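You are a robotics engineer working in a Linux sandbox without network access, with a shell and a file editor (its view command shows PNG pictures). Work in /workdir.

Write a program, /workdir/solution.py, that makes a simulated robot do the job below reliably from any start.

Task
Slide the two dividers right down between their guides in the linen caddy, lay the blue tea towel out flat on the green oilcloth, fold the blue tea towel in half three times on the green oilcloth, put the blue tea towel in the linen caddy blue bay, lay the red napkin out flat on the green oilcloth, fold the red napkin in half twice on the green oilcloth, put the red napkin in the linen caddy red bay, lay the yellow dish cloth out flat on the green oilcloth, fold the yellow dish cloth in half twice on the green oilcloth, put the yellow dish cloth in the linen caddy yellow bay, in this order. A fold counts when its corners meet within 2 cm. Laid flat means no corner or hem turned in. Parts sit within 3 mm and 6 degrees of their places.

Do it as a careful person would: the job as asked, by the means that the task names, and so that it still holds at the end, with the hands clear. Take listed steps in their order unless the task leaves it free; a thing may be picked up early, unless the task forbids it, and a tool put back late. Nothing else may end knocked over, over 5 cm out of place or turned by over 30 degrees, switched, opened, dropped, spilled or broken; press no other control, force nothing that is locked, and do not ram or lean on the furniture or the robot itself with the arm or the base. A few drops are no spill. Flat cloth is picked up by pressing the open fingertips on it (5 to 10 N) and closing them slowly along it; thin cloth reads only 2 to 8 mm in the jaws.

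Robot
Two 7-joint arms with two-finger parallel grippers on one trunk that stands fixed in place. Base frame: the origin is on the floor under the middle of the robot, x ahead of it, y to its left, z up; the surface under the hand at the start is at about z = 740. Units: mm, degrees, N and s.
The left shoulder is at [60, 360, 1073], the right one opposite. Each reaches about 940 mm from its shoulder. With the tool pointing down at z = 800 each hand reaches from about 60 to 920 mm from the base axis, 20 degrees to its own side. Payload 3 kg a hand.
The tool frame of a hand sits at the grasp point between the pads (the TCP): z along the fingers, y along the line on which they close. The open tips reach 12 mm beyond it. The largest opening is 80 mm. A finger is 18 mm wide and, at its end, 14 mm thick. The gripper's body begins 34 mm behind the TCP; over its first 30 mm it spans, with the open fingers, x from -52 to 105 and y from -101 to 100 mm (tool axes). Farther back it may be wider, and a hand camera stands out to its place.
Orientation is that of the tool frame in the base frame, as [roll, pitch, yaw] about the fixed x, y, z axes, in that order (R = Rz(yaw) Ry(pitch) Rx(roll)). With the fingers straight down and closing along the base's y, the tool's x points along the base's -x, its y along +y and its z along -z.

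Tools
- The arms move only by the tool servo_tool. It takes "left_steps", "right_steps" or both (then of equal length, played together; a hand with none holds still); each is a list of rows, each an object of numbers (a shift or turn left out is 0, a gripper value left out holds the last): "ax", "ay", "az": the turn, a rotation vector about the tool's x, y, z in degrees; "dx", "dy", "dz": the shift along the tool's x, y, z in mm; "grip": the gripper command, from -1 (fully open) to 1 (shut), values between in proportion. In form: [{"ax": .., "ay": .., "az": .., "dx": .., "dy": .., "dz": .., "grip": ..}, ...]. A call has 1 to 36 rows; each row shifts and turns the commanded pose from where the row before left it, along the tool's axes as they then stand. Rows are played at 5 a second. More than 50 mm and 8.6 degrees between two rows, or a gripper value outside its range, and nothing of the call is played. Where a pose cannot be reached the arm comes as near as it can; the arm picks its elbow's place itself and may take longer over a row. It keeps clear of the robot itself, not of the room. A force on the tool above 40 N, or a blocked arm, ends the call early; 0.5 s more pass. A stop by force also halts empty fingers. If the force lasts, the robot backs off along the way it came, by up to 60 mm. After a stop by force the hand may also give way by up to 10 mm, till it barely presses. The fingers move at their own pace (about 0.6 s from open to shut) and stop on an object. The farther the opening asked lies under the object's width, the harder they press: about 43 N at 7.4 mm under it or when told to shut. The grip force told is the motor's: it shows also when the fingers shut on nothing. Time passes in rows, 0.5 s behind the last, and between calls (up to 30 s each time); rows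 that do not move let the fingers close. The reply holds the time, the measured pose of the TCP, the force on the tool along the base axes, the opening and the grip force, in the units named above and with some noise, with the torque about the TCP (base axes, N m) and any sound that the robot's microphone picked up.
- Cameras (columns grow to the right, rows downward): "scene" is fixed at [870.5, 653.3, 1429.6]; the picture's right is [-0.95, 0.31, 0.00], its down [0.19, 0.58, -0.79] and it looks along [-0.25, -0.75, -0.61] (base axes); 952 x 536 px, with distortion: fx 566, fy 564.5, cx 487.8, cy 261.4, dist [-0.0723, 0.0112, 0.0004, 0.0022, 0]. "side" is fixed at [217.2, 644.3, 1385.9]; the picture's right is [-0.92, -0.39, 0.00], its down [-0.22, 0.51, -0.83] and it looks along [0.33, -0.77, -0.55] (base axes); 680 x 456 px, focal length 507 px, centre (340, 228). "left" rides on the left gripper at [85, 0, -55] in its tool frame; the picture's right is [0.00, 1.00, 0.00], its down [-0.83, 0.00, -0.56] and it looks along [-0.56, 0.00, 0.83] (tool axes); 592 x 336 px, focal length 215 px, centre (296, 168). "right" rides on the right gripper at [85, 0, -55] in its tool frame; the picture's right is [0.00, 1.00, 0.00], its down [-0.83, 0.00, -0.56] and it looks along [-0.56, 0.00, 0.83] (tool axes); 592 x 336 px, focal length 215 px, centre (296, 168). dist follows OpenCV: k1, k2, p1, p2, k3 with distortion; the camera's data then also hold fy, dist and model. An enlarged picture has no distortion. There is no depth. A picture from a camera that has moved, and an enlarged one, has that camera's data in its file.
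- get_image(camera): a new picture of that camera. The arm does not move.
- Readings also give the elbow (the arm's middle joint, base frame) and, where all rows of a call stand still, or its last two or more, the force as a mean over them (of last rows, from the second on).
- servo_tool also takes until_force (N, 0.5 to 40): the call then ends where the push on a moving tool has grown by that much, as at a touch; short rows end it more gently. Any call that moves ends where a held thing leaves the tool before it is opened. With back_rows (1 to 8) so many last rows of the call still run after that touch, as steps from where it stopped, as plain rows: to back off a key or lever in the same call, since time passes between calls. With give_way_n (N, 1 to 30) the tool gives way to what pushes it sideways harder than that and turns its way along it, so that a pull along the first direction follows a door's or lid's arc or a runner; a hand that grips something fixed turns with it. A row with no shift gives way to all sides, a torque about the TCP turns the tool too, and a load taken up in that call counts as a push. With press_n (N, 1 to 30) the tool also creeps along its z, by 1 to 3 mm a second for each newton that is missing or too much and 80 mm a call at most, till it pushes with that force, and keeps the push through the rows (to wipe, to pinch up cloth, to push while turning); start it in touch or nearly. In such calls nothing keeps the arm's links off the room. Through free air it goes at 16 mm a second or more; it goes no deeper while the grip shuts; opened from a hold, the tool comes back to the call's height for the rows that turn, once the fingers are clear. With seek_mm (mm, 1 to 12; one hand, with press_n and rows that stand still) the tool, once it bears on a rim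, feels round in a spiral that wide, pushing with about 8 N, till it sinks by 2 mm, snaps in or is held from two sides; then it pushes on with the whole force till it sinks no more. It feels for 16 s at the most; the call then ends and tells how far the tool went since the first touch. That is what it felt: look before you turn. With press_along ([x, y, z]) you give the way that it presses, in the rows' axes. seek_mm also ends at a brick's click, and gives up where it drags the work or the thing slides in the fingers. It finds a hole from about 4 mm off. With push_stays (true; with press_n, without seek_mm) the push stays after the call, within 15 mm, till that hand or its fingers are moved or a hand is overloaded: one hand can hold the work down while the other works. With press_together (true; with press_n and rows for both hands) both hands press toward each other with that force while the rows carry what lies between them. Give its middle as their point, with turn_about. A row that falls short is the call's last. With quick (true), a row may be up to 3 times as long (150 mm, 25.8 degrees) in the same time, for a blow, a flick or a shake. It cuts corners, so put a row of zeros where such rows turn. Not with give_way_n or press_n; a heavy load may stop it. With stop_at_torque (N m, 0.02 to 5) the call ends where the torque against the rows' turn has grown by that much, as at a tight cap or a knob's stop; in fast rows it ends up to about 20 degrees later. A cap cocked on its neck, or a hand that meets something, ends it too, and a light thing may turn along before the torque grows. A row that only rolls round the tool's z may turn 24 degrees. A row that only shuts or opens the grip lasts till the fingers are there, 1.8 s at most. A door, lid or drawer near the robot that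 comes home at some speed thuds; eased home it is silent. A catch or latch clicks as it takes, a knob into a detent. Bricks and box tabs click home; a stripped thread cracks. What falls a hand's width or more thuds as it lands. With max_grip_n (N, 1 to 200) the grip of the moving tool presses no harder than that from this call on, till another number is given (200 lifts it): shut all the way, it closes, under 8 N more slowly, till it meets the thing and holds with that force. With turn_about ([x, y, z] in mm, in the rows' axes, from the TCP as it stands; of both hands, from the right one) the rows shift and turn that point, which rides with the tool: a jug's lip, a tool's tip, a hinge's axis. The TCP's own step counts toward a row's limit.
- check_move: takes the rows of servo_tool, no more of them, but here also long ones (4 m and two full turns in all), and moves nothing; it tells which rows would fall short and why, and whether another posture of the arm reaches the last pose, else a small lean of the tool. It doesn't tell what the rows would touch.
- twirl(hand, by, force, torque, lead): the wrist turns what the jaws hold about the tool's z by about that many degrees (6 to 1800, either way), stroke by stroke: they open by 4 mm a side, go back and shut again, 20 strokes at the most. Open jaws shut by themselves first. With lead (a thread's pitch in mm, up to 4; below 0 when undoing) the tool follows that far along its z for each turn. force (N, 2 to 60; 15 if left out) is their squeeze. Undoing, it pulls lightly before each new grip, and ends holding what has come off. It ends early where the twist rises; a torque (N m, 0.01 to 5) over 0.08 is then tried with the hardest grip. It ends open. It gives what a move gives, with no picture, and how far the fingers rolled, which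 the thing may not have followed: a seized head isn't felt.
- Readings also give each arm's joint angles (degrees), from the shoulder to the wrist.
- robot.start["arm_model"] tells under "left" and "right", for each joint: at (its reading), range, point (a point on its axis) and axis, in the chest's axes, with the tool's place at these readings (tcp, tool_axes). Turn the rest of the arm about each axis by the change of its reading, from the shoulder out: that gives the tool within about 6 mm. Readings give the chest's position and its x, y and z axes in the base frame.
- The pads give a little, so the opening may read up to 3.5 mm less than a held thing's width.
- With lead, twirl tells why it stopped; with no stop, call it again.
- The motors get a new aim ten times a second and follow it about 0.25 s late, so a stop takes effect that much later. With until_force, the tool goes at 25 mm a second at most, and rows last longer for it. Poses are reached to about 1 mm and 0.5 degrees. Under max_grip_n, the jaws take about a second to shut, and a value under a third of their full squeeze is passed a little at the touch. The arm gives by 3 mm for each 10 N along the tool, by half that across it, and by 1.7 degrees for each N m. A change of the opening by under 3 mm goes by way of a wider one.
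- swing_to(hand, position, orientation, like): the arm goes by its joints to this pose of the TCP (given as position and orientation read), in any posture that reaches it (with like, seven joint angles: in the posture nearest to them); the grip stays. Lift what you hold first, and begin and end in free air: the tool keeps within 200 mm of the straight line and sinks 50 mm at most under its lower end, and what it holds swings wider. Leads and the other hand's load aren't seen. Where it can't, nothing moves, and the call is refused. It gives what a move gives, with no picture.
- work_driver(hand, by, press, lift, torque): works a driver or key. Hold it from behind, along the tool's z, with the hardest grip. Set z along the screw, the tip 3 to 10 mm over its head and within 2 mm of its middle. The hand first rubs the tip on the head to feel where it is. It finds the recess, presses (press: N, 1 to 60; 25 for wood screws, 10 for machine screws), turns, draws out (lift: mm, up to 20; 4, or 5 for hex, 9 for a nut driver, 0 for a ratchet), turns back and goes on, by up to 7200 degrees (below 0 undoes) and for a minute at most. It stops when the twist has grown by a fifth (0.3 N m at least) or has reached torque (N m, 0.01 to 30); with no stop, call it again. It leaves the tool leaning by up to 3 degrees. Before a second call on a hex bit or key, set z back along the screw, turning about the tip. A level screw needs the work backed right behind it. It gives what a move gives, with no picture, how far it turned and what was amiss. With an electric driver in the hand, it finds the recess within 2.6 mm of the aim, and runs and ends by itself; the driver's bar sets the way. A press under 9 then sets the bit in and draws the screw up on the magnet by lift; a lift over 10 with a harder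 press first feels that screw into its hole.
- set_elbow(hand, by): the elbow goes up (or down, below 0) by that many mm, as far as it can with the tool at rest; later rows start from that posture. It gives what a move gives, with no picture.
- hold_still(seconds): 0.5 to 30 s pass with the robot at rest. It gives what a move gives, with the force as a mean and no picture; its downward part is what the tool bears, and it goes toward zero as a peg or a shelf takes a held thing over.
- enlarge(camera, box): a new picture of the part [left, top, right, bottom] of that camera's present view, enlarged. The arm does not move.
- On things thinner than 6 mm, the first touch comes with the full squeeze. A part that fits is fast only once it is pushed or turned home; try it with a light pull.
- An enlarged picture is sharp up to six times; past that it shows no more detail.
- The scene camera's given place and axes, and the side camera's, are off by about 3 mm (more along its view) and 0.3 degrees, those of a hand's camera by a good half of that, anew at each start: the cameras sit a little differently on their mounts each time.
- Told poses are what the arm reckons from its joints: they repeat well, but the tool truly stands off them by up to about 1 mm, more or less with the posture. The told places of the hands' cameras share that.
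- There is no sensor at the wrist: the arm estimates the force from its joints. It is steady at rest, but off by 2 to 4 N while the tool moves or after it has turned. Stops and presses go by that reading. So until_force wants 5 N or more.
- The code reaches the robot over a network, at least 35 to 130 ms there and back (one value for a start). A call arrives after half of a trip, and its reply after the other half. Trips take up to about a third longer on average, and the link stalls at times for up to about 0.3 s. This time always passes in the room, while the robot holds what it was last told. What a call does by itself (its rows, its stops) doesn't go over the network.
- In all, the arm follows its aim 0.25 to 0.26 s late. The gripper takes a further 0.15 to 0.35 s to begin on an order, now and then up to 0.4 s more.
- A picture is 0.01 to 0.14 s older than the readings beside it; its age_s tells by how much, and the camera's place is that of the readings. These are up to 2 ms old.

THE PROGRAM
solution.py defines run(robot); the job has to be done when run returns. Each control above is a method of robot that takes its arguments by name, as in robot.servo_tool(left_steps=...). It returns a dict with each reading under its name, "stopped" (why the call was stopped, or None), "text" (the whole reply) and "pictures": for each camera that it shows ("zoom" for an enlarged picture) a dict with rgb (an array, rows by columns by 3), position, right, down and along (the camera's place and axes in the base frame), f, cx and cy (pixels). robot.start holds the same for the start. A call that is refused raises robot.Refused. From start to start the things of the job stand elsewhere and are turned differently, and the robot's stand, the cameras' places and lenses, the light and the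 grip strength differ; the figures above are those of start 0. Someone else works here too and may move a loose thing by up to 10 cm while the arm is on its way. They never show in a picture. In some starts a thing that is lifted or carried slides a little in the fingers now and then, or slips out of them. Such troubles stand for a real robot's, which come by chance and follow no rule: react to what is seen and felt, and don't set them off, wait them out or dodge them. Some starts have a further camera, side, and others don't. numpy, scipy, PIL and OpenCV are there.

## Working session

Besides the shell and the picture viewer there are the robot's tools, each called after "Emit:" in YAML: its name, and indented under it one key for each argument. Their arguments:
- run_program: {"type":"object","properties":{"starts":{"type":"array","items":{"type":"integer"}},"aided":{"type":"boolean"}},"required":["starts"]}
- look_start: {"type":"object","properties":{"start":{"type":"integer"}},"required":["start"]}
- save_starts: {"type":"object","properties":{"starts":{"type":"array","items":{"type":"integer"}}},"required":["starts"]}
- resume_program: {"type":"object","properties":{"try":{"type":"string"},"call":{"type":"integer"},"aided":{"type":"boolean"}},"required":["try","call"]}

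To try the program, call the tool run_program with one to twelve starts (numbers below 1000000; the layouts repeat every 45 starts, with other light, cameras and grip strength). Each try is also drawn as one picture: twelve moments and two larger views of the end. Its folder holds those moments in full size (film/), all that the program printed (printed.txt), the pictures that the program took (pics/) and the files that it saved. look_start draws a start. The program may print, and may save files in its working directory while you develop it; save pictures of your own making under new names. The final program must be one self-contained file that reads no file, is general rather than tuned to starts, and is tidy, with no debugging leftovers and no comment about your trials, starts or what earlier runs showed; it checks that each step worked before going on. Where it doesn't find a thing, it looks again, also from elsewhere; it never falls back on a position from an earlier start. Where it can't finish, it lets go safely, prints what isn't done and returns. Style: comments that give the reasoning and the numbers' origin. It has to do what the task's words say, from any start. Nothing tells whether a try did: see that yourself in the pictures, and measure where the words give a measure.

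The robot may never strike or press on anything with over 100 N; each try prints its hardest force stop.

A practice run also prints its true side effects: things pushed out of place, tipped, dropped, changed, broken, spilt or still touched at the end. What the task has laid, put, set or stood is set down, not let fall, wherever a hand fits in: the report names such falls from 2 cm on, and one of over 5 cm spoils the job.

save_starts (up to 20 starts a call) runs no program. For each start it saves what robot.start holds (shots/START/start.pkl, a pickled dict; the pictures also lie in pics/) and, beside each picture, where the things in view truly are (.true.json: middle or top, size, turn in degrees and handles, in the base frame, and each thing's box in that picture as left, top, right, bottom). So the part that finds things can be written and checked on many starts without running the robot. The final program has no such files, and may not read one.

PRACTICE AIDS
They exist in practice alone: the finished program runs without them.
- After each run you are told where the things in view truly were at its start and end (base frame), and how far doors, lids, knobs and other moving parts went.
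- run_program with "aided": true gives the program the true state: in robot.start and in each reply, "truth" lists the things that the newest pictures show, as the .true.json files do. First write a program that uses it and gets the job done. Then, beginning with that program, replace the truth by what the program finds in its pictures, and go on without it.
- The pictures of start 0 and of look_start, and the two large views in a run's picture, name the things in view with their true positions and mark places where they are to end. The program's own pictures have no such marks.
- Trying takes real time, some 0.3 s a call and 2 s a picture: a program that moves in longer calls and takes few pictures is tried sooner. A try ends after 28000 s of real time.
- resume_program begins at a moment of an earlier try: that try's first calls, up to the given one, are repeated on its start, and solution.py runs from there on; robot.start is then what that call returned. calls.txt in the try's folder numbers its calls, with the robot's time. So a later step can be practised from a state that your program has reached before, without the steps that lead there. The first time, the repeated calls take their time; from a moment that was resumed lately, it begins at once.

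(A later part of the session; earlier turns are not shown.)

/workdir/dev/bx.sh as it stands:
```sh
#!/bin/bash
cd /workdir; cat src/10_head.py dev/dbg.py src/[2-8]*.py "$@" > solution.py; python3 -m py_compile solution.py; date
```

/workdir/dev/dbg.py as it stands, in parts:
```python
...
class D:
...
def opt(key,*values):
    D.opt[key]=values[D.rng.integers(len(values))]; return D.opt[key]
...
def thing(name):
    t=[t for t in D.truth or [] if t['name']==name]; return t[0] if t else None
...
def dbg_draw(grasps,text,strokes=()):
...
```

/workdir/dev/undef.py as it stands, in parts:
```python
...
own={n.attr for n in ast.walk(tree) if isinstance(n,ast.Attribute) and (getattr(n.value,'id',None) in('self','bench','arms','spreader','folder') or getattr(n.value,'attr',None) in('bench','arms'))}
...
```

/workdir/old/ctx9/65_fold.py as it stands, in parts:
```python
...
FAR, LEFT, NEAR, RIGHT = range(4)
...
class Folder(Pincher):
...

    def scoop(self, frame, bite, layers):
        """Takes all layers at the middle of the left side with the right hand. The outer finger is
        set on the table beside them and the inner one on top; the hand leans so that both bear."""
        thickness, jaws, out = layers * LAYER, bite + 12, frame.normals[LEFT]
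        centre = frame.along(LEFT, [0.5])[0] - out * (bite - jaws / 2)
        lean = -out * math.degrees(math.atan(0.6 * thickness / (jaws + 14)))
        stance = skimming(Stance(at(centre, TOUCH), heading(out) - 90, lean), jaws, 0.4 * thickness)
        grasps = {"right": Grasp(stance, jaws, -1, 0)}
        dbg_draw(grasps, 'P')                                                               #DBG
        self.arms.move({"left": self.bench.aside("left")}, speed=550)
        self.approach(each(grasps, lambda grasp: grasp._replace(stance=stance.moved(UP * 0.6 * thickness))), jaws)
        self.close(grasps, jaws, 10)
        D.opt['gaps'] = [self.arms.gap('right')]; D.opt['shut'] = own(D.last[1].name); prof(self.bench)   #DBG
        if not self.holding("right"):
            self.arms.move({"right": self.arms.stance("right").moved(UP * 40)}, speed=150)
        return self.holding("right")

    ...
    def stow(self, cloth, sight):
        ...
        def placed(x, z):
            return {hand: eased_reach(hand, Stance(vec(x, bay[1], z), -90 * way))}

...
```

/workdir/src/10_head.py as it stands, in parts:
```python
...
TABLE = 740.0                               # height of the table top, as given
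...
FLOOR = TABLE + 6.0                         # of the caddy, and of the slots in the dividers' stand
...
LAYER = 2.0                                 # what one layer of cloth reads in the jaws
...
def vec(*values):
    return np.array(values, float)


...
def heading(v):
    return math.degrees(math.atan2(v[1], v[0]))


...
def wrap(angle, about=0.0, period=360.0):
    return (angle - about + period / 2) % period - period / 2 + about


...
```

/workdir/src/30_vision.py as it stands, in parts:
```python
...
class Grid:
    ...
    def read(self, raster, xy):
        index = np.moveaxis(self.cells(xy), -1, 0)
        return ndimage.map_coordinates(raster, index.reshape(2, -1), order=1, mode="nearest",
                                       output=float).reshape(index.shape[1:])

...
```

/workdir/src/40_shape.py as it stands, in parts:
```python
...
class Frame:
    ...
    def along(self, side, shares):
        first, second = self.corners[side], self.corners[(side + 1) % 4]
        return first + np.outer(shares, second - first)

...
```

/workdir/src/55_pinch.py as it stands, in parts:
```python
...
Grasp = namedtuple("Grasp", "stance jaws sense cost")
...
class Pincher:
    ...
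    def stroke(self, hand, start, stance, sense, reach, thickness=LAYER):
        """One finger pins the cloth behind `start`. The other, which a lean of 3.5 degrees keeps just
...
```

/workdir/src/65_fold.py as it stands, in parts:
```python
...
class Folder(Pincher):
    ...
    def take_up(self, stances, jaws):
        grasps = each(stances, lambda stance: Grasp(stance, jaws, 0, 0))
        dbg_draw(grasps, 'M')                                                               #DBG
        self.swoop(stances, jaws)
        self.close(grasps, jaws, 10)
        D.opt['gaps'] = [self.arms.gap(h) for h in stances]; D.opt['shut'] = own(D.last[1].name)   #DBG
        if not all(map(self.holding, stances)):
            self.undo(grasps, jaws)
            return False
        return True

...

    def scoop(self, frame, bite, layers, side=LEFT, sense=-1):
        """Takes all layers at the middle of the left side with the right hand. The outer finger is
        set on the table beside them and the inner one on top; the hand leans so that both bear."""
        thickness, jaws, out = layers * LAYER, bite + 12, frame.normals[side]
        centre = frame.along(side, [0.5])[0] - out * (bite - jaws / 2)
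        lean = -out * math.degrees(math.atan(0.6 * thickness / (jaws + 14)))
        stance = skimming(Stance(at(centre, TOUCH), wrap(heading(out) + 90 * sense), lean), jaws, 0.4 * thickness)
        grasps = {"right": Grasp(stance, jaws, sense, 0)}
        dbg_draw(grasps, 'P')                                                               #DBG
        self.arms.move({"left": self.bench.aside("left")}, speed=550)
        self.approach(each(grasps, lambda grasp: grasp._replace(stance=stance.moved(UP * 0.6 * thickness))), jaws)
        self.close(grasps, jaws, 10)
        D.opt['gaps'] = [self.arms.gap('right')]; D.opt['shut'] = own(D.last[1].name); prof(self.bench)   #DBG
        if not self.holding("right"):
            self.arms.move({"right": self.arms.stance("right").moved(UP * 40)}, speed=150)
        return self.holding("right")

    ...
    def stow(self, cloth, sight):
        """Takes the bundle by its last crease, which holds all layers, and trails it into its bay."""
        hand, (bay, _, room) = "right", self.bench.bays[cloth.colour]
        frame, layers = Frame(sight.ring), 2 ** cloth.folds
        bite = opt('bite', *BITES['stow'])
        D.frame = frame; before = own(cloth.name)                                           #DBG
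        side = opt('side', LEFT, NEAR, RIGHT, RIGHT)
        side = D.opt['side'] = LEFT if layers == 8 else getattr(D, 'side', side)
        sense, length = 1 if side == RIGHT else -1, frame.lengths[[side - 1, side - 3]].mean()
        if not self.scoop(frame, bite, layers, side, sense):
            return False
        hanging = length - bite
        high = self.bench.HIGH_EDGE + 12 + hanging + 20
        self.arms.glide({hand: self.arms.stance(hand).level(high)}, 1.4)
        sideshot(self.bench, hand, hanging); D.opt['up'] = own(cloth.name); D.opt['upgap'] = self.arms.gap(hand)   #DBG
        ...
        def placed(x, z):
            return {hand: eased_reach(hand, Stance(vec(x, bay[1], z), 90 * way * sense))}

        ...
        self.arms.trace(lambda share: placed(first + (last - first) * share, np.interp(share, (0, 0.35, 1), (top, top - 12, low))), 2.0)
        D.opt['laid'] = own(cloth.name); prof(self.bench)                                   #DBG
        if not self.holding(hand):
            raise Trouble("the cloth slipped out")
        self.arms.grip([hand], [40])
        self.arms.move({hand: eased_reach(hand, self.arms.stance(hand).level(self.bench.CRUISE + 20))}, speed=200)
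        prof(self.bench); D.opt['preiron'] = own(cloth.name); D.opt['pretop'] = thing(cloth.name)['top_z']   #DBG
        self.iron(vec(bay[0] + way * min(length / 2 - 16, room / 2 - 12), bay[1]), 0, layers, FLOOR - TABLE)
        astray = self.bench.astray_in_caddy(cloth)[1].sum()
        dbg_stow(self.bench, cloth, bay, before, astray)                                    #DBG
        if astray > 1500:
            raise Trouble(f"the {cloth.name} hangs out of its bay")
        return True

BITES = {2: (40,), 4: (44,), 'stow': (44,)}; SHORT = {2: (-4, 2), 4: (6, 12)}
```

View /workdir/view/a.png

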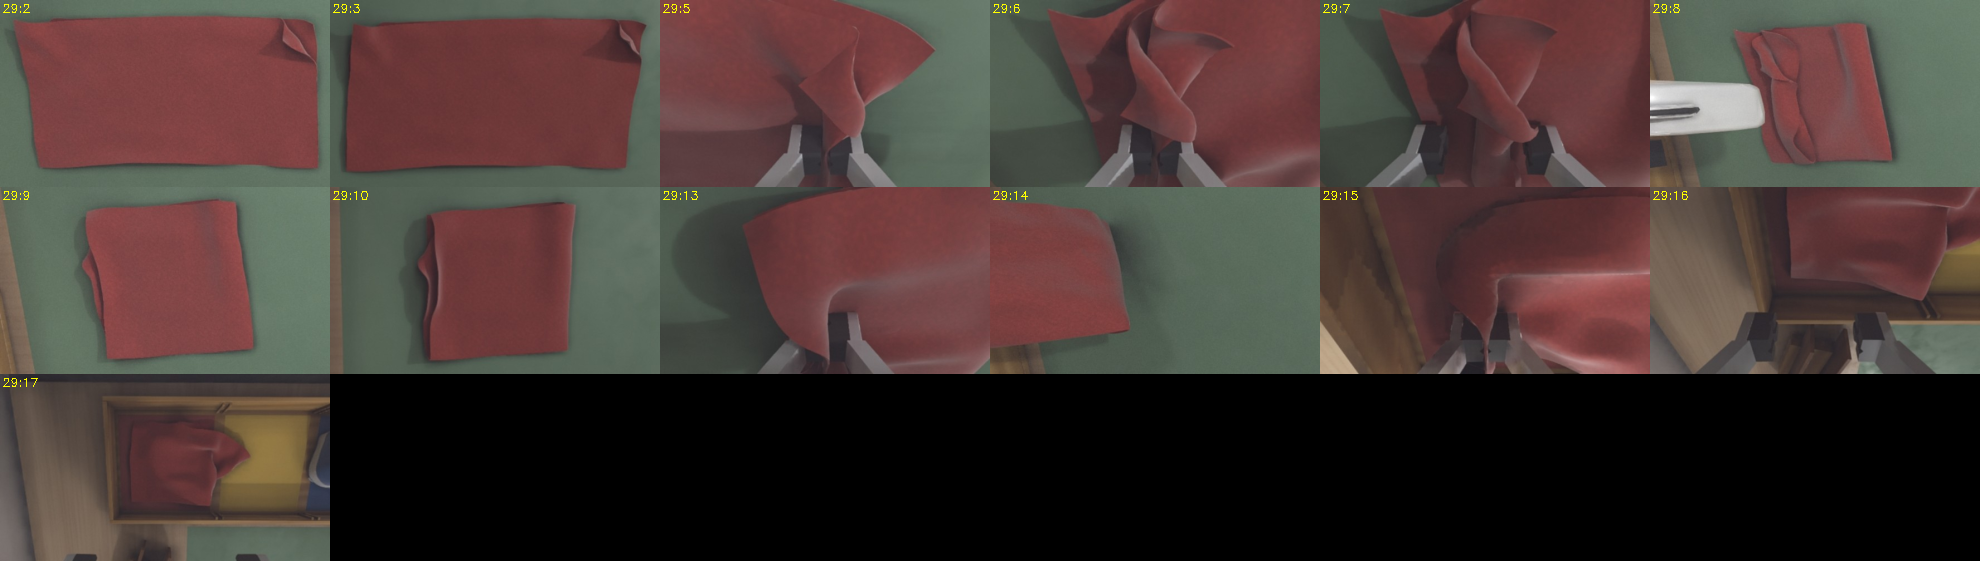

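```bash
cd /workdir; python3 - <<'EOF'
def sub(f,a,b,n=1):
    s=open(f).read(); assert s.count(a)>=1,(f,a); open(f,'w').write(s.replace(a,b,n))
f='src/65_fold.py'
s=open(f).read(); i=s.index("        side = opt('side'"); j=s.index("            return False",i)
s=s[:i]+"        length = frame.lengths[[FAR, NEAR]].mean()\n        if not self.scoop(frame, bite, layers):\n"+s[j:]
open(f,'w').write(s)
sub(f,"90 * way * sense))}","-90 * way))}")
sub(f,"def scoop(self, frame, bite, layers, side=LEFT, sense=-1):","def scoop(self, frame, bite, layers):")
sub(f,"frame.normals[side]\n        centre = frame.along(side, [0.5])[0] - out * (bite","frame.normals[LEFT]\n        centre = frame.along(LEFT, [0.5])[0] - out * (bite")
sub(f,"wrap(heading(out) + 90 * sense), lean)","heading(out) - 90, lean)")
sub(f,"Grasp(stance, jaws, sense, 0)}\n        dbg_draw(grasps, 'P')","Grasp(stance, jaws, -1, 0)}\n        dbg_draw(grasps, 'P')")
sub(f,'''        astray = self.bench.astray_in_caddy''','''        D.opt['ironed'] = own(cloth.name); D.opt['irontop'] = thing(cloth.name)['top_z']     #DBG
        self.stroke(hand, vec(bay[0] + way * (length / 2 - 44), bay[1]), placed(last, low)[hand], 1, min(76, length - 50),
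                    FLOOR - TABLE + layers * LAYER)
        astray = self.bench.astray_in_caddy''')
sub(f,"BITES = {2: (40,), 4: (44,), 'stow': (44,)}","BITES = {2: (40,), 4: (44,), 'stow': (36, 44)}")
EOF
sed -n '/def stow/,$p' src/65_fold.py; dev/bx.sh dev/e20.py; python3 dev/undef.py | grep -v "unused local"
```

```text
    def stow(self, cloth, sight):
        """Takes the bundle by its last crease, which holds all layers, and trails it into its bay."""
        hand, (bay, _, room) = "right", self.bench.bays[cloth.colour]
        frame, layers = Frame(sight.ring), 2 ** cloth.folds
        bite = opt('bite', *BITES['stow'])
        D.frame = frame; before = own(cloth.name)                                           #DBG
        length = frame.lengths[[FAR, NEAR]].mean()
        if not self.scoop(frame, bite, layers):
            return False
        hanging = length - bite
        high = self.bench.HIGH_EDGE + 12 + hanging + 20
        self.arms.glide({hand: self.arms.stance(hand).level(high)}, 1.4)
        sideshot(self.bench, hand, hanging); D.opt['up'] = own(cloth.name); D.opt['upgap'] = self.arms.gap(hand)   #DBG
        # The hand starts over the bay's end that is nearer to the caddy's middle.
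        way = -1 if bay[0] < self.bench.middle[0] else 1
        last = bay[0] + way * (hanging - length / 2 + 8)
        first = bay[0] - way * (room / 2 + 29)

        def placed(x, z):
            return {hand: eased_reach(hand, Stance(vec(x, bay[1], z), -90 * way))}

        self.arms.glide(placed(first, high), 2.2)
        top, low = TABLE + 30 + 12 + hanging, TOUCH + 6 + layers * LAYER + 10
        self.arms.glide(placed(first, top), 0.6)
        self.arms.trace(lambda share: placed(first + (last - first) * share, np.interp(share, (0, 0.35, 1), (top, top - 12, low))), 2.0)
        D.opt['laid'] = own(cloth.name); prof(self.bench)                                   #DBG
        if not self.holding(hand):
            raise Trouble("the cloth slipped out")
        self.arms.grip([hand], [40])
        self.arms.move({hand: eased_reach(hand, self.arms.stance(hand).level(self.bench.CRUISE + 20))}, speed=200)
        prof(self.bench); D.opt['preiron'] = own(cloth.name); D.opt['pretop'] = thing(cloth.name)['top_z']   #DBG
        self.iron(vec(bay[0] + way * min(length / 2 - 16, room / 2 - 12), bay[1]), 0, layers, FLOOR - TABLE)
        D.opt['ironed'] = own(cloth.name); D.opt['irontop'] = thing(cloth.name)['top_z']     #DBG
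        self.stroke(hand, vec(bay[0] + way * (length / 2 - 44), bay[1]), placed(last, low)[hand], 1, min(76, length - 50),
                    FLOOR - TABLE + layers * LAYER)
        astray = self.bench.astray_in_caddy(cloth)[1].sum()
        dbg_stow(self.bench, cloth, bay, before, astray)                                    #DBG
        if astray > 1500:
            raise Trouble(f"the {cloth.name} hangs out of its bay")
        return True

BITES = {2: (40,), 4: (44,), 'stow': (36, 44)}; SHORT = {2: (-4, 2), 4: (6, 12)}
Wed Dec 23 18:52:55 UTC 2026
unused methods []
unused globals ['run']
unknown attrs []
```

Emit:
run_program:
  starts: [90,91,93,94,95,97,99,103,108,109,117,119]
  aided: true

```text
start 90: the program ran to its end; ended at 1046 s after 749 calls; force stops 3, the hardest at 40 N; side effects: blue towel on the floor; picture: runs/058_start90/film.png
truly, at the start (base frame, mm): divider middle [848.0, -209.0, 769.0], turned 127.0 degrees; divider middle [888.0, -179.0, 769.0], turned 127.0 degrees; blue tea towel middle [556.0, -70.0, 759.0], its own corners [[541.0, -189.0, 742.0], [501.0, -84.0, 741.0], [529.0, 46.0, 741.0], [687.0, -107.0, 746.0]], 26% lying open; green oilcloth top [571.0, -90.0, 740.0], turned 90.0 degrees; linen caddy blue bay top [476.0, -445.0, 746.0], turned 90.0 degrees; red napkin middle [502.0, 258.0, 763.0], its own corners [[526.0, 204.0, 741.0], [572.0, 306.0, 763.0], [511.0, 393.0, 741.0], [426.0, 203.0, 741.0]], 31% lying open; linen caddy red bay top [814.0, -445.0, 746.0], turned 90.0 degrees; yellow dish cloth middle [747.0, 242.0, 756.0], its own corners [[845.0, 228.0, 749.0], [793.0, 272.0, 741.0], [667.0, 241.0, 741.0], [727.0, 133.0, 741.0]], 26% lying open; linen caddy yellow bay top [636.0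, -445.0, 746.0], turned 90.0 degrees; linen caddy middle [654.0, -445.0, 762.0], turned -90.0 degrees; green baguette pizza middle [566.0, 461.0, 761.0], turned 88.0 degrees; serving board middle [566.0, 495.0, 746.0], turned 90.0 degrees
truly, at the end (base frame, mm): divider middle [551.0, -451.0, 769.0], turned 90.0 degrees; divider middle [720.0, -450.0, 769.0], turned 90.0 degrees; blue tea towel middle [296.0, -238.0, 16.0], its own corners [[283.0, -147.0, 41.0], [394.0, -185.0, 1.0], [377.0, -324.0, 3.0], [202.0, -357.0, 1.0]], 29% lying open; green oilcloth top [571.0, -90.0, 740.0], turned 90.0 degrees; linen caddy blue bay top [475.0, -452.0, 746.0], turned 90.0 degrees; red napkin middle [800.0, -443.0, 750.0], its own corners [[768.0, -356.0, 763.0], [739.0, -373.0, 771.0], [735.0, -370.0, 756.0], [725.0, -380.0, 751.0]], 28% lying open; linen caddy red bay top [813.0, -450.0, 746.0], turned 90.0 degrees; yellow dish cloth middle [648.0, -450.0, 750.0], its own corners [[597.0, -389.0, 756.0], [581.0, -402.0, 761.0], [580.0, -398.0, 752.0], [580.0, -400.0, 747.0]], 27% lying open; linen caddy yellow bay top [635.0, -451.0, 746.0], turned 90.0 degrees; linen caddy middle [653.0, -451.0, 762.0], turned -90.0 degrees; divider stand middle [847.0, -212.0, 750.0], turned 129.0 degrees
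truly, parts that move: pizza box inner wall turns from 90 (shut) to 0 (open) degrees: -0 at the start, -0 to -0 on the way, -0 at the end; pizza box wall top turns from 90 (shut) to 0 (open) degrees: -0 at the start, -0 to -0 on the way, -0 at the end; pizza box front wall turns from 90 (shut) to 0 (open) degrees: -0 at the start, -0 to -0 on the way, -0 at the end; pizza box right front ear turns from 90 (shut) to 0 (open) degrees: -0 at the start, -0 to -0 on the way, -0 at the end

start 91: the program ran to its end; ended at 1052 s after 680 calls; force stops 11, the hardest at 40 N; side effects: none; picture: runs/058_start91/film.png
truly, at the start (base frame, mm): divider middle [740.0, -96.0, 769.0], turned 77.0 degrees; divider middle [789.0, -107.0, 769.0], turned 77.0 degrees; blue tea towel middle [516.0, -36.0, 760.0], its own corners [[488.0, -154.0, 744.0], [455.0, -51.0, 741.0], [514.0, 72.0, 741.0], [659.0, -30.0, 743.0]], 26% lying open; green oilcloth top [521.0, -40.0, 740.0], turned 90.0 degrees; linen caddy blue bay top [426.0, -395.0, 746.0], turned 90.0 degrees; red napkin middle [456.0, 312.0, 760.0], its own corners [[453.0, 243.0, 741.0], [533.0, 317.0, 744.0], [490.0, 445.0, 748.0], [356.0, 273.0, 741.0]], 29% lying open; linen caddy red bay top [764.0, -395.0, 746.0], turned 90.0 degrees; yellow dish cloth middle [699.0, 274.0, 757.0], its own corners [[794.0, 269.0, 749.0], [731.0, 305.0, 741.0], [692.0, 256.0, 784.0], [683.0, 179.0, 741.0]], 24% lying open; linen caddy yellow bay top [586.0, -395.0, 746.0], turned 90.0 degrees; divider stand middle [765.0, -102.0, 750.0], turned 77.0 degrees; linen caddy middle [604.0, -395.0, 762.0], turned -90.0 degrees; green baguette pizza middle [516.0, 511.0, 761.0], turned 88.0 degrees; serving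 board middle [516.0, 545.0, 746.0], turned 90.0 degrees; red baguette pizza middle [516.0, 579.0, 761.0], turned 93.0 degrees
truly, at the end (base frame, mm): divider middle [501.0, -402.0, 769.0], turned 91.0 degrees; divider middle [669.0, -398.0, 769.0], turned 91.0 degrees; blue tea towel middle [494.0, 243.0, 749.0], its own corners [[511.0, 445.0, 741.0], [405.0, 139.0, 760.0], [438.0, 149.0, 741.0], [678.0, 217.0, 741.0]], 54% lying open; green oilcloth top [521.0, -40.0, 740.0], turned 90.0 degrees; linen caddy blue bay top [425.0, -404.0, 746.0], turned 91.0 degrees; red napkin middle [755.0, -384.0, 751.0], its own corners [[685.0, -305.0, 747.0], [704.0, -305.0, 751.0], [727.0, -304.0, 747.0], [710.0, -305.0, 754.0]], 26% lying open; linen caddy red bay top [763.0, -397.0, 746.0], turned 91.0 degrees; yellow dish cloth middle [513.0, -40.0, 743.0], its own corners [[456.0, 89.0, 741.0], [463.0, 76.0, 742.0], [456.0, -169.0, 750.0], [454.0, -167.0, 741.0]], 53% lying open; linen caddy yellow bay top [585.0, -401.0, 746.0], turned 91.0 degrees; divider stand middle [760.0, -101.0, 750.0], turned 78.0 degrees; green baguette pizza middle [516.0, 511.0, 761.0], turned 88.0 degrees; serving board middle [516.0, 545.0, 746.0], turned 90.0 degrees; red baguette pizza middle [516.0, 579.0, 761.0], turned 93.0 degrees
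truly, parts that move: pizza box inner wall turns from 90 (shut) to 0 (open) degrees: -0 at the start, -0 to -0 on the way, -0 at the end; pizza box wall top turns from 90 (shut) to 0 (open) degrees: -0 at the start, -0 to -0 on the way, -0 at the end; pizza box front wall turns from 90 (shut) to 0 (open) degrees: -0 at the start, -0 to -0 on the way, -0 at the end

start 93: the program ran to its end; ended at 1051 s after 702 calls; force stops 7, the hardest at 40 N; side effects: yellow cloth is still touched; picture: runs/058_start93/film.png
truly, at the start (base frame, mm): divider middle [853.0, -146.0, 769.0], turned 83.0 degrees; divider middle [902.0, -152.0, 769.0], turned 83.0 degrees; blue tea towel middle [644.0, -101.0, 758.0], its own corners [[604.0, -214.0, 742.0], [602.0, -99.0, 741.0], [692.0, -20.0, 741.0], [787.0, -167.0, 742.0]], 27% lying open; green oilcloth top [571.0, -90.0, 740.0], turned 90.0 degrees; linen caddy blue bay top [476.0, -445.0, 746.0], turned 90.0 degrees; red napkin middle [509.0, 199.0, 759.0], its own corners [[517.0, 115.0, 741.0], [598.0, 196.0, 768.0], [541.0, 328.0, 752.0], [432.0, 155.0, 741.0]], 28% lying open; linen caddy red bay top [814.0, -445.0, 746.0], turned 90.0 degrees; yellow dish cloth middle [739.0, 265.0, 754.0], its own corners [[854.0, 272.0, 753.0], [804.0, 287.0, 741.0], [624.0, 312.0, 741.0], [703.0, 159.0, 742.0]], 37% lying open; linen caddy yellow bay top [636.0, -445.0, 746.0], turned 90.0 degrees; linen caddy middle [654.0, -445.0, 762.0], turned -90.0 degrees; green baguette pizza middle [566.0, 461.0, 761.0], turned 88.0 degrees
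truly, at the end (base frame, mm): divider middle [553.0, -445.0, 769.0], turned 90.0 degrees; divider middle [721.0, -444.0, 769.0], turned 90.0 degrees; blue tea towel middle [571.0, 169.0, 754.0], its own corners [[462.0, 267.0, 741.0], [591.0, 111.0, 747.0], [544.0, 110.0, 741.0], [722.0, 222.0, 741.0]], 30% lying open; green oilcloth top [571.0, -90.0, 740.0], turned 90.0 degrees; red napkin middle [795.0, -444.0, 750.0], its own corners [[724.0, -380.0, 755.0], [728.0, -385.0, 766.0], [725.0, -376.0, 747.0], [724.0, -392.0, 746.0]], 27% lying open; linen caddy red bay top [814.0, -445.0, 746.0], turned 90.0 degrees; yellow dish cloth middle [545.0, -89.0, 742.0], its own corners [[676.0, 37.0, 741.0], [667.0, -215.0, 741.0], [414.0, -214.0, 741.0], [426.0, 35.0, 741.0]], 96% lying open; linen caddy yellow bay top [636.0, -445.0, 746.0], turned 90.0 degrees; linen caddy middle [654.0, -445.0, 762.0], turned -90.0 degrees; divider stand middle [847.0, -145.0, 750.0], turned 84.0 degrees; green baguette pizza middle [566.0, 461.0, 761.0], turned 88.0 degrees
truly, parts that move: pizza box inner wall turns from 90 (shut) to 0 (open) degrees: -0 at the start, -0 to -0 on the way, -0 at the end; pizza box wall top turns from 90 (shut) to 0 (open) degrees: -0 at the start, -0 to -0 on the way, -0 at the end; pizza box right front ear turns from 90 (shut) to 0 (open) degrees: -0 at the start, -0 to -0 on the way, -0 at the end

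start 94: the program ran to its end; ended at 1051 s after 664 calls; force stops 6, the hardest at 40 N; side effects: none; picture: runs/058_start94/film.png
truly, at the start (base frame, mm): divider middle [743.0, -165.0, 769.0], turned 114.0 degrees; divider middle [789.0, -145.0, 769.0], turned 114.0 degrees; blue tea towel middle [569.0, -84.0, 761.0], its own corners [[561.0, -205.0, 741.0], [514.0, -83.0, 741.0], [604.0, 4.0, 741.0], [689.0, -117.0, 742.0]], 23% lying open; green oilcloth top [521.0, -140.0, 740.0], turned 90.0 degrees; linen caddy blue bay top [426.0, -495.0, 746.0], turned 90.0 degrees; red napkin middle [435.0, 176.0, 759.0], its own corners [[459.0, 105.0, 741.0], [505.0, 221.0, 761.0], [427.0, 322.0, 741.0], [324.0, 135.0, 741.0]], 35% lying open; linen caddy red bay top [764.0, -495.0, 746.0], turned 90.0 degrees; yellow dish cloth middle [651.0, 212.0, 754.0], its own corners [[757.0, 233.0, 749.0], [696.0, 262.0, 741.0], [529.0, 198.0, 741.0], [681.0, 102.0, 742.0]], 37% lying open; linen caddy yellow bay top [586.0, -495.0, 746.0], turned 90.0 degrees; linen caddy middle [604.0, -495.0, 762.0], turned -90.0 degrees; green baguette pizza middle [516.0, 411.0, 761.0], turned 88.0 degrees
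truly, at the end (base frame, mm): divider middle [502.0, -495.0, 769.0], turned 90.0 degrees; divider middle [671.0, -495.0, 769.0], turned 90.0 degrees; blue tea towel middle [522.0, 136.0, 754.0], its own corners [[659.0, 64.0, 741.0], [420.0, 58.0, 765.0], [450.0, 207.0, 742.0], [582.0, 244.0, 741.0]], 31% lying open; green oilcloth top [521.0, -140.0, 740.0], turned 90.0 degrees; linen caddy blue bay top [426.0, -495.0, 746.0], turned 90.0 degrees; red napkin middle [753.0, -485.0, 752.0], its own corners [[687.0, -422.0, 747.0], [681.0, -422.0, 747.0], [679.0, -423.0, 749.0], [696.0, -419.0, 750.0]], 24% lying open; linen caddy red bay top [764.0, -495.0, 746.0], turned 90.0 degrees; yellow dish cloth middle [511.0, -139.0, 742.0], its own corners [[455.0, -13.0, 743.0], [452.0, -265.0, 749.0], [453.0, -265.0, 743.0], [452.0, -13.0, 741.0]], 53% lying open; divider stand middle [768.0, -154.0, 750.0], turned 114.0 degrees; linen caddy middle [604.0, -495.0, 762.0], turned -90.0 degrees; green baguette pizza middle [516.0, 411.0, 761.0], turned 88.0 degrees
truly, parts that move: pizza box inner wall turns from 90 (shut) to 0 (open) degrees: -0 at the start, -0 to -0 on the way, -0 at the end

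start 95: the program ran to its end; ended at 904 s after 605 calls; force stops 6, the hardest at 40 N; side effects: none; picture: runs/058_start95/film.png
truly, at the start (base frame, mm): divider middle [773.0, -162.0, 769.0], turned 78.0 degrees; divider middle [822.0, -172.0, 769.0], turned 78.0 degrees; blue tea towel middle [561.0, -103.0, 760.0], its own corners [[574.0, -227.0, 741.0], [502.0, -130.0, 741.0], [575.0, -14.0, 744.0], [609.0, -113.0, 772.0]], 25% lying open; green oilcloth top [521.0, -140.0, 740.0], turned 90.0 degrees; linen caddy blue bay top [426.0, -495.0, 746.0], turned 90.0 degrees; red napkin middle [439.0, 174.0, 757.0], its own corners [[445.0, 111.0, 741.0], [516.0, 203.0, 767.0], [466.0, 299.0, 741.0], [353.0, 126.0, 741.0]], 31% lying open; linen caddy red bay top [764.0, -495.0, 746.0], turned 90.0 degrees; yellow dish cloth middle [704.0, 177.0, 757.0], its own corners [[808.0, 184.0, 760.0], [748.0, 206.0, 743.0], [706.0, 157.0, 781.0], [686.0, 58.0, 753.0]], 26% lying open; linen caddy yellow bay top [586.0, -495.0, 746.0], turned 90.0 degrees; linen caddy middle [604.0, -495.0, 762.0], turned -90.0 degrees; green baguette pizza middle [516.0, 411.0, 761.0], turned 88.0 degrees; divider stand middle [798.0, -167.0, 750.0], turned 78.0 degrees
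truly, at the end (base frame, mm): divider middle [502.0, -494.0, 769.0], turned 90.0 degrees; divider middle [671.0, -494.0, 769.0], turned 90.0 degrees; blue tea towel middle [416.0, -489.0, 754.0], its own corners [[477.0, -539.0, 773.0], [417.0, -478.0, 747.0], [447.0, -530.0, 747.0], [474.0, -554.0, 747.0]], 16% lying open; green oilcloth top [521.0, -140.0, 740.0], turned 90.0 degrees; linen caddy blue bay top [426.0, -495.0, 746.0], turned 90.0 degrees; red napkin middle [770.0, -491.0, 750.0], its own corners [[700.0, -422.0, 747.0], [716.0, -413.0, 751.0], [717.0, -416.0, 747.0], [710.0, -415.0, 749.0]], 26% lying open; linen caddy red bay top [764.0, -495.0, 746.0], turned 90.0 degrees; yellow dish cloth middle [589.0, -505.0, 750.0], its own corners [[514.0, -457.0, 752.0], [527.0, -458.0, 758.0], [521.0, -459.0, 747.0], [518.0, -462.0, 749.0]], 28% lying open; linen caddy yellow bay top [586.0, -495.0, 746.0], turned 90.0 degrees; linen caddy middle [604.0, -495.0, 762.0], turned -90.0 degrees; divider stand middle [797.0, -167.0, 750.0], turned 79.0 degrees
truly, parts that move: pizza box inner wall turns from 90 (shut) to 0 (open) degrees: -0 at the start, -0 to -0 on the way, -0 at the end; pizza box wall top turns from 90 (shut) to 0 (open) degrees: -0 at the start, -0 to -0 on the way, -0 at the end; pizza box front wall turns from 90 (shut) to 0 (open) degrees: -0 at the start, -0 to -0 on the way, -0 at the end

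start 97: the program ran to its end; ended at 972 s after 618 calls; force stops 9, the hardest at 40 N; side effects: none; picture: runs/058_start97/film.png
truly, at the start (base frame, mm): divider middle [754.0, -278.0, 769.0], turned 95.0 degrees; divider middle [803.0, -273.0, 769.0], turned 95.0 degrees; blue tea towel middle [555.0, -158.0, 759.0], its own corners [[504.0, -269.0, 742.0], [502.0, -147.0, 741.0], [591.0, -59.0, 741.0], [684.0, -224.0, 743.0]], 27% lying open; green oilcloth top [521.0, -140.0, 740.0], turned 90.0 degrees; linen caddy blue bay top [426.0, -495.0, 746.0], turned 90.0 degrees; red napkin middle [439.0, 152.0, 757.0], its own corners [[453.0, 68.0, 741.0], [496.0, 188.0, 764.0], [456.0, 297.0, 753.0], [383.0, 146.0, 741.0]], 37% lying open; linen caddy red bay top [764.0, -495.0, 746.0], turned 90.0 degrees; yellow dish cloth middle [690.0, 189.0, 755.0], its own corners [[800.0, 207.0, 742.0], [734.0, 235.0, 741.0], [589.0, 221.0, 741.0], [705.0, 71.0, 742.0]], 38% lying open; linen caddy yellow bay top [586.0, -495.0, 746.0], turned 90.0 degrees; linen caddy middle [604.0, -495.0, 762.0], turned -90.0 degrees; green baguette pizza middle [516.0, 411.0, 761.0], turned 88.0 degrees; divider stand middle [779.0, -275.0, 750.0], turned 95.0 degrees; serving board middle [516.0, 445.0, 746.0], turned 90.0 degrees; red baguette pizza middle [516.0, 479.0, 761.0], turned 93.0 degrees
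truly, at the end (base frame, mm): divider middle [504.0, -505.0, 769.0], turned 88.0 degrees; divider middle [673.0, -510.0, 769.0], turned 88.0 degrees; blue tea towel middle [365.0, -22.0, 751.0], its own corners [[424.0, 88.0, 741.0], [420.0, 28.0, 774.0], [505.0, -46.0, 753.0], [455.0, 3.0, 749.0]], 30% lying open; green oilcloth top [521.0, -140.0, 740.0], turned 90.0 degrees; linen caddy blue bay top [429.0, -502.0, 746.0], turned 88.0 degrees; red napkin middle [752.0, -484.0, 779.0], its own corners [[707.0, -433.0, 747.0], [699.0, -539.0, 747.0], [792.0, -545.0, 747.0], [784.0, -455.0, 746.0]], 17% lying open; linen caddy red bay top [767.0, -513.0, 746.0], turned 88.0 degrees; yellow dish cloth middle [681.0, 211.0, 755.0], its own corners [[802.0, 208.0, 744.0], [733.0, 235.0, 741.0], [643.0, 283.0, 741.0], [629.0, 119.0, 760.0]], 37% lying open; linen caddy yellow bay top [589.0, -507.0, 746.0], turned 88.0 degrees; linen caddy middle [607.0, -508.0, 762.0], turned -92.0 degrees; divider stand middle [777.0, -276.0, 750.0], turned 94.0 degrees
truly, parts that move: pizza box inner wall turns from 90 (shut) to 0 (open) degrees: -0 at the start, -0 to -0 on the way, -0 at the end

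start 99: the program ran to its end; ended at 852 s after 590 calls; force stops 7, the hardest at 40 N; side effects: none; picture: runs/058_start99/film.png
truly, at the start (base frame, mm): divider middle [699.0, -87.0, 769.0], turned 103.0 degrees; divider middle [748.0, -76.0, 769.0], turned 103.0 degrees; blue tea towel middle [489.0, -73.0, 759.0], its own corners [[477.0, -210.0, 745.0], [439.0, -93.0, 741.0], [520.0, 7.0, 741.0], [627.0, -60.0, 743.0]], 29% lying open; green oilcloth top [471.0, -90.0, 740.0], turned 90.0 degrees; linen caddy blue bay top [376.0, -445.0, 746.0], turned 90.0 degrees; red napkin middle [377.0, 263.0, 755.0], its own corners [[400.0, 200.0, 741.0], [473.0, 283.0, 765.0], [408.0, 399.0, 741.0], [295.0, 246.0, 741.0]], 36% lying open; linen caddy red bay top [714.0, -445.0, 746.0], turned 90.0 degrees; yellow dish cloth middle [666.0, 287.0, 755.0], its own corners [[764.0, 316.0, 745.0], [707.0, 322.0, 742.0], [661.0, 270.0, 775.0], [684.0, 181.0, 742.0]], 28% lying open; linen caddy yellow bay top [536.0, -445.0, 746.0], turned 90.0 degrees; linen caddy middle [554.0, -445.0, 762.0], turned -90.0 degrees; divider stand middle [724.0, -81.0, 750.0], turned 103.0 degrees; green baguette pizza middle [466.0, 461.0, 761.0], turned 88.0 degrees
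truly, at the end (base frame, mm): divider middle [453.0, -444.0, 769.0], turned 90.0 degrees; divider middle [620.0, -446.0, 769.0], turned 90.0 degrees; blue tea towel middle [391.0, -443.0, 754.0], its own corners [[449.0, -513.0, 756.0], [412.0, -466.0, 752.0], [419.0, -460.0, 747.0], [435.0, -489.0, 747.0]], 14% lying open; green oilcloth top [471.0, -90.0, 740.0], turned 90.0 degrees; linen caddy blue bay top [376.0, -445.0, 746.0], turned 90.0 degrees; red napkin middle [703.0, -447.0, 750.0], its own corners [[640.0, -375.0, 748.0], [626.0, -395.0, 759.0], [630.0, -369.0, 749.0], [652.0, -379.0, 754.0]], 28% lying open; linen caddy red bay top [714.0, -445.0, 746.0], turned 90.0 degrees; yellow dish cloth middle [539.0, -451.0, 751.0], its own corners [[490.0, -384.0, 751.0], [520.0, -431.0, 747.0], [469.0, -396.0, 747.0], [472.0, -395.0, 750.0]], 28% lying open; linen caddy yellow bay top [536.0, -445.0, 746.0], turned 90.0 degrees; linen caddy middle [554.0, -445.0, 762.0], turned -90.0 degrees; divider stand middle [725.0, -81.0, 750.0], turned 105.0 degrees
truly, parts that move: pizza box inner wall turns from 90 (shut) to 0 (open) degrees: -0 at the start, -0 to -0 on the way, -0 at the end; pizza box wall top turns from 90 (shut) to 0 (open) degrees: -0 at the start, -0 to -0 on the way, -0 at the end; pizza box front wall turns from 90 (shut) to 0 (open) degrees: -0 at the start, -0 to -0 on the way, -0 at the end; pizza box right front ear turns from 90 (shut) to 0 (open) degrees: -0 at the start, -0 to -0 on the way, -0 at the end

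start 103: the program ran to its end; ended at 952 s after 663 calls; force stops 5, the hardest at 40 N; side effects: none; picture: runs/058_start103/film.png
truly, at the start (base frame, mm): divider middle [835.0, -134.0, 769.0], turned 124.0 degrees; divider middle [876.0, -106.0, 769.0], turned 124.0 degrees; blue tea towel middle [589.0, -53.0, 760.0], its own corners [[556.0, -169.0, 749.0], [537.0, -52.0, 741.0], [592.0, 57.0, 741.0], [714.0, -97.0, 741.0]], 24% lying open; green oilcloth top [571.0, -40.0, 740.0], turned 90.0 degrees; linen caddy blue bay top [476.0, -395.0, 746.0], turned 90.0 degrees; red napkin middle [487.0, 274.0, 756.0], its own corners [[493.0, 250.0, 741.0], [565.0, 301.0, 765.0], [496.0, 413.0, 741.0], [383.0, 241.0, 743.0]], 33% lying open; linen caddy red bay top [814.0, -395.0, 746.0], turned 90.0 degrees; yellow dish cloth middle [754.0, 322.0, 752.0], its own corners [[857.0, 346.0, 748.0], [797.0, 359.0, 741.0], [709.0, 242.0, 741.0], [768.0, 218.0, 742.0]], 33% lying open; linen caddy yellow bay top [636.0, -395.0, 746.0], turned 90.0 degrees; green baguette pizza middle [566.0, 511.0, 761.0], turned 88.0 degrees; linen caddy middle [654.0, -395.0, 762.0], turned -90.0 degrees; serving board middle [566.0, 545.0, 746.0], turned 90.0 degrees; red baguette pizza middle [566.0, 579.0, 761.0], turned 93.0 degrees
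truly, at the end (base frame, mm): divider middle [552.0, -395.0, 769.0], turned 90.0 degrees; divider middle [719.0, -395.0, 769.0], turned 90.0 degrees; blue tea towel middle [473.0, -391.0, 754.0], its own corners [[517.0, -460.0, 747.0], [523.0, -457.0, 753.0], [521.0, -459.0, 754.0], [452.0, -370.0, 747.0]], 14% lying open; green oilcloth top [571.0, -40.0, 740.0], turned 90.0 degrees; linen caddy blue bay top [476.0, -395.0, 746.0], turned 90.0 degrees; red napkin middle [800.0, -394.0, 750.0], its own corners [[748.0, -320.0, 755.0], [731.0, -335.0, 753.0], [727.0, -318.0, 749.0], [723.0, -325.0, 751.0]], 27% lying open; linen caddy red bay top [814.0, -395.0, 746.0], turned 90.0 degrees; yellow dish cloth middle [640.0, -398.0, 751.0], its own corners [[563.0, -378.0, 752.0], [571.0, -342.0, 760.0], [566.0, -338.0, 747.0], [591.0, -365.0, 755.0]], 30% lying open; linen caddy yellow bay top [636.0, -395.0, 746.0], turned 90.0 degrees; linen caddy middle [654.0, -395.0, 762.0], turned -90.0 degrees; divider stand middle [835.0, -130.0, 750.0], turned 124.0 degrees
truly, parts that move: pizza box inner wall turns from 90 (shut) to 0 (open) degrees: -0 at the start, -0 to -0 on the way, -0 at the end; pizza box wall top turns from 90 (shut) to 0 (open) degrees: -0 at the start, -0 to -0 on the way, -0 at the end; pizza box front wall turns from 90 (shut) to 0 (open) degrees: -0 at the start, -0 to -0 on the way, -0 at the end

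start 108: the program ran to its end; ended at 906 s after 644 calls; force stops 9, the hardest at 40 N; side effects: none; picture: runs/058_start108/film.png
truly, at the start (base frame, mm): divider middle [790.0, -209.0, 769.0], turned 109.0 degrees; divider middle [837.0, -192.0, 769.0], turned 109.0 degrees; blue tea towel middle [558.0, -111.0, 761.0], its own corners [[556.0, -229.0, 741.0], [511.0, -116.0, 741.0], [598.0, -30.0, 741.0], [635.0, -138.0, 744.0]], 25% lying open; green oilcloth top [521.0, -90.0, 740.0], turned 90.0 degrees; linen caddy blue bay top [426.0, -445.0, 746.0], turned 90.0 degrees; red napkin middle [446.0, 200.0, 756.0], its own corners [[467.0, 144.0, 741.0], [534.0, 221.0, 761.0], [441.0, 349.0, 741.0], [328.0, 179.0, 741.0]], 38% lying open; linen caddy red bay top [764.0, -445.0, 746.0], turned 90.0 degrees; yellow dish cloth middle [703.0, 219.0, 751.0], its own corners [[820.0, 209.0, 745.0], [760.0, 244.0, 741.0], [632.0, 171.0, 741.0], [693.0, 112.0, 742.0]], 37% lying open; linen caddy yellow bay top [586.0, -445.0, 746.0], turned 90.0 degrees; linen caddy middle [604.0, -445.0, 762.0], turned -90.0 degrees; green baguette pizza middle [516.0, 461.0, 761.0], turned 88.0 degrees; divider stand middle [814.0, -200.0, 750.0], turned 109.0 degrees; serving board middle [516.0, 495.0, 746.0], turned 90.0 degrees
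truly, at the end (base frame, mm): divider middle [508.0, -446.0, 769.0], turned 90.0 degrees; divider middle [677.0, -445.0, 769.0], turned 90.0 degrees; blue tea towel middle [444.0, -439.0, 756.0], its own corners [[504.0, -495.0, 747.0], [447.0, -446.0, 747.0], [479.0, -451.0, 747.0], [468.0, -477.0, 747.0]], 15% lying open; green oilcloth top [521.0, -90.0, 740.0], turned 90.0 degrees; linen caddy blue bay top [432.0, -445.0, 746.0], turned 90.0 degrees; red napkin middle [760.0, -442.0, 750.0], its own corners [[690.0, -374.0, 747.0], [695.0, -374.0, 747.0], [696.0, -376.0, 752.0], [680.0, -381.0, 746.0]], 26% lying open; linen caddy red bay top [770.0, -445.0, 746.0], turned 90.0 degrees; yellow dish cloth middle [608.0, -452.0, 752.0], its own corners [[512.0, -433.0, 747.0], [544.0, -406.0, 747.0], [565.0, -376.0, 747.0], [544.0, -422.0, 763.0]], 30% lying open; linen caddy yellow bay top [592.0, -445.0, 746.0], turned 90.0 degrees; linen caddy middle [610.0, -445.0, 762.0], turned -90.0 degrees; divider stand middle [810.0, -201.0, 750.0], turned 109.0 degrees
truly, parts that move: pizza box inner wall turns from 90 (shut) to 0 (open) degrees: -0 at the start, -0 to -0 on the way, -0 at the end; pizza box wall top turns from 90 (shut) to 0 (open) degrees: -0 at the start, -0 to -0 on the way, -0 at the end; pizza box front wall turns from 90 (shut) to 0 (open) degrees: -0 at the start, -0 to -0 on the way, -0 at the end

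start 109: the program ran to its end; ended at 1050 s after 707 calls; force stops 9, the hardest at 40 N; side effects: none; picture: runs/058_start109/film.png
truly, at the start (base frame, mm): divider middle [684.0, -87.0, 769.0], turned 99.0 degrees; divider middle [734.0, -79.0, 769.0], turned 99.0 degrees; blue tea towel middle [523.0, -88.0, 759.0], its own corners [[474.0, -194.0, 748.0], [471.0, -88.0, 741.0], [552.0, 15.0, 741.0], [643.0, -144.0, 742.0]], 25% lying open; green oilcloth top [471.0, -90.0, 740.0], turned 90.0 degrees; linen caddy blue bay top [376.0, -445.0, 746.0], turned 90.0 degrees; red napkin middle [401.0, 230.0, 757.0], its own corners [[410.0, 134.0, 741.0], [483.0, 245.0, 763.0], [446.0, 299.0, 746.0], [313.0, 168.0, 741.0]], 30% lying open; linen caddy red bay top [714.0, -445.0, 746.0], turned 90.0 degrees; yellow dish cloth middle [655.0, 229.0, 753.0], its own corners [[741.0, 278.0, 749.0], [691.0, 281.0, 742.0], [563.0, 177.0, 741.0], [698.0, 125.0, 742.0]], 32% lying open; linen caddy yellow bay top [536.0, -445.0, 746.0], turned 90.0 degrees; linen caddy middle [554.0, -445.0, 762.0], turned -90.0 degrees; divider stand middle [709.0, -83.0, 750.0], turned 99.0 degrees; green baguette pizza middle [466.0, 461.0, 761.0], turned 88.0 degrees; serving board middle [466.0, 495.0, 746.0], turned 90.0 degrees
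truly, at the end (base frame, mm): divider middle [452.0, -445.0, 769.0], turned 90.0 degrees; divider middle [620.0, -444.0, 769.0], turned 90.0 degrees; blue tea towel middle [460.0, 219.0, 753.0], its own corners [[485.0, 77.0, 743.0], [469.0, 191.0, 747.0], [561.0, 338.0, 749.0], [548.0, 251.0, 741.0]], 29% lying open; green oilcloth top [471.0, -90.0, 740.0], turned 90.0 degrees; linen caddy blue bay top [376.0, -445.0, 746.0], turned 90.0 degrees; red napkin middle [715.0, -443.0, 750.0], its own corners [[635.0, -375.0, 747.0], [665.0, -383.0, 752.0], [644.0, -378.0, 754.0], [647.0, -376.0, 752.0]], 27% lying open; linen caddy red bay top [714.0, -445.0, 746.0], turned 90.0 degrees; yellow dish cloth middle [461.0, -90.0, 742.0], its own corners [[400.0, 37.0, 745.0], [418.0, -199.0, 743.0], [403.0, -220.0, 743.0], [401.0, 36.0, 741.0]], 53% lying open; linen caddy yellow bay top [536.0, -445.0, 746.0], turned 90.0 degrees; linen caddy middle [554.0, -445.0, 762.0], turned -90.0 degrees; green baguette pizza middle [466.0, 461.0, 761.0], turned 88.0 degrees; serving board middle [466.0, 495.0, 746.0], turned 90.0 degrees; red baguette pizza middle [466.0, 529.0, 761.0], turned 93.0 degrees; divider stand middle [709.0, -83.0, 750.0], turned 100.0 degrees
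truly, parts that move: pizza box inner wall turns from 90 (shut) to 0 (open) degrees: -0 at the start, -0 to -0 on the way, -0 at the end

start 117: the program ran to its end; ended at 520 s after 415 calls; force stops 2, the hardest at 40 N; side effects: none; picture: runs/058_start117/film.png
truly, at the start (base frame, mm): divider middle [797.0, -247.0, 769.0], turned 68.0 degrees; divider middle [844.0, -265.0, 769.0], turned 68.0 degrees; blue tea towel middle [515.0, -111.0, 761.0], its own corners [[477.0, -211.0, 747.0], [477.0, -111.0, 741.0], [505.0, -13.0, 741.0], [603.0, -208.0, 743.0]], 22% lying open; green oilcloth top [521.0, -140.0, 740.0], turned 90.0 degrees; linen caddy blue bay top [426.0, -495.0, 746.0], turned 90.0 degrees; red napkin middle [450.0, 225.0, 757.0], its own corners [[459.0, 177.0, 741.0], [540.0, 241.0, 756.0], [474.0, 364.0, 741.0], [346.0, 191.0, 741.0]], 34% lying open; linen caddy red bay top [764.0, -495.0, 746.0], turned 90.0 degrees; yellow dish cloth middle [719.0, 204.0, 755.0], its own corners [[819.0, 237.0, 752.0], [763.0, 243.0, 741.0], [719.0, 162.0, 767.0], [717.0, 86.0, 747.0]], 28% lying open; linen caddy yellow bay top [586.0, -495.0, 746.0], turned 90.0 degrees; linen caddy middle [604.0, -495.0, 762.0], turned -90.0 degrees; green baguette pizza middle [516.0, 411.0, 761.0], turned 88.0 degrees; divider stand middle [820.0, -256.0, 750.0], turned 68.0 degrees
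truly, at the end (base frame, mm): divider middle [502.0, -494.0, 769.0], turned 90.0 degrees; divider middle [670.0, -494.0, 769.0], turned 90.0 degrees; blue tea towel middle [515.0, -111.0, 761.0], its own corners [[477.0, -211.0, 747.0], [477.0, -111.0, 741.0], [505.0, -13.0, 741.0], [603.0, -208.0, 743.0]], 22% lying open; green oilcloth top [521.0, -140.0, 740.0], turned 90.0 degrees; linen caddy blue bay top [426.0, -495.0, 746.0], turned 90.0 degrees; red napkin middle [450.0, 225.0, 757.0], its own corners [[459.0, 177.0, 741.0], [540.0, 241.0, 756.0], [474.0, 364.0, 741.0], [346.0, 191.0, 741.0]], 34% lying open; linen caddy red bay top [764.0, -495.0, 746.0], turned 90.0 degrees; yellow dish cloth middle [719.0, 204.0, 755.0], its own corners [[819.0, 237.0, 752.0], [763.0, 243.0, 741.0], [719.0, 162.0, 767.0], [717.0, 86.0, 747.0]], 28% lying open; linen caddy yellow bay top [586.0, -495.0, 746.0], turned 90.0 degrees; green baguette pizza middle [516.0, 411.0, 761.0], turned 88.0 degrees; divider stand middle [800.0, -243.0, 750.0], turned 47.0 degrees; serving board middle [516.0, 445.0, 746.0], turned 90.0 degrees; red baguette pizza middle [516.0, 479.0, 761.0], turned 93.0 degrees

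start 119: the program ran to its end; ended at 1051 s after 659 calls; force stops 8, the hardest at 40 N; side effects: red napkin is still touched; picture: runs/058_start119/film.png
truly, at the start (base frame, mm): divider middle [785.0, -145.0, 769.0], turned 73.0 degrees; divider middle [833.0, -160.0, 769.0], turned 73.0 degrees; blue tea towel middle [555.0, -49.0, 762.0], its own corners [[526.0, -179.0, 745.0], [508.0, -65.0, 741.0], [589.0, 26.0, 741.0], [626.0, -114.0, 752.0]], 26% lying open; green oilcloth top [521.0, -40.0, 740.0], turned 90.0 degrees; linen caddy blue bay top [426.0, -395.0, 746.0], turned 90.0 degrees; red napkin middle [455.0, 229.0, 756.0], its own corners [[463.0, 180.0, 741.0], [545.0, 257.0, 764.0], [454.0, 359.0, 741.0], [348.0, 197.0, 741.0]], 32% lying open; linen caddy red bay top [764.0, -395.0, 746.0], turned 90.0 degrees; yellow dish cloth middle [705.0, 264.0, 754.0], its own corners [[817.0, 304.0, 746.0], [759.0, 303.0, 741.0], [567.0, 241.0, 741.0], [720.0, 151.0, 742.0]], 41% lying open; linen caddy yellow bay top [586.0, -395.0, 746.0], turned 90.0 degrees; linen caddy middle [604.0, -395.0, 762.0], turned -90.0 degrees; divider stand middle [809.0, -152.0, 750.0], turned 73.0 degrees; green baguette pizza middle [516.0, 511.0, 761.0], turned 88.0 degrees
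truly, at the end (base frame, mm): divider middle [509.0, -394.0, 769.0], turned 90.0 degrees; divider middle [677.0, -394.0, 769.0], turned 90.0 degrees; blue tea towel middle [588.0, 202.0, 754.0], its own corners [[395.0, 253.0, 741.0], [621.0, 222.0, 749.0], [728.0, 190.0, 742.0], [519.0, 296.0, 741.0]], 28% lying open; green oilcloth top [521.0, -40.0, 740.0], turned 90.0 degrees; linen caddy blue bay top [433.0, -395.0, 746.0], turned 90.0 degrees; red napkin middle [776.0, -417.0, 771.0], its own corners [[754.0, -397.0, 748.0], [738.0, -350.0, 747.0], [778.0, -437.0, 747.0], [805.0, -486.0, 796.0]], 18% lying open; linen caddy red bay top [771.0, -395.0, 746.0], turned 90.0 degrees; yellow dish cloth middle [692.0, 312.0, 754.0], its own corners [[810.0, 284.0, 747.0], [759.0, 304.0, 741.0], [555.0, 373.0, 742.0], [695.0, 246.0, 754.0]], 39% lying open; linen caddy yellow bay top [593.0, -395.0, 746.0], turned 90.0 degrees; linen caddy middle [611.0, -395.0, 762.0], turned -90.0 degrees; divider stand middle [818.0, -155.0, 750.0], turned 73.0 degrees; green baguette pizza middle [516.0, 511.0, 761.0], turned 88.0 degrees; serving board middle [516.0, 545.0, 746.0], turned 90.0 degrees; red baguette pizza middle [516.0, 579.0, 761.0], turned 93.0 degrees
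truly, parts that move: pizza box inner wall turns from 90 (shut) to 0 (open) degrees: -0 at the start, -0 to -0 on the way, -0 at the end
```

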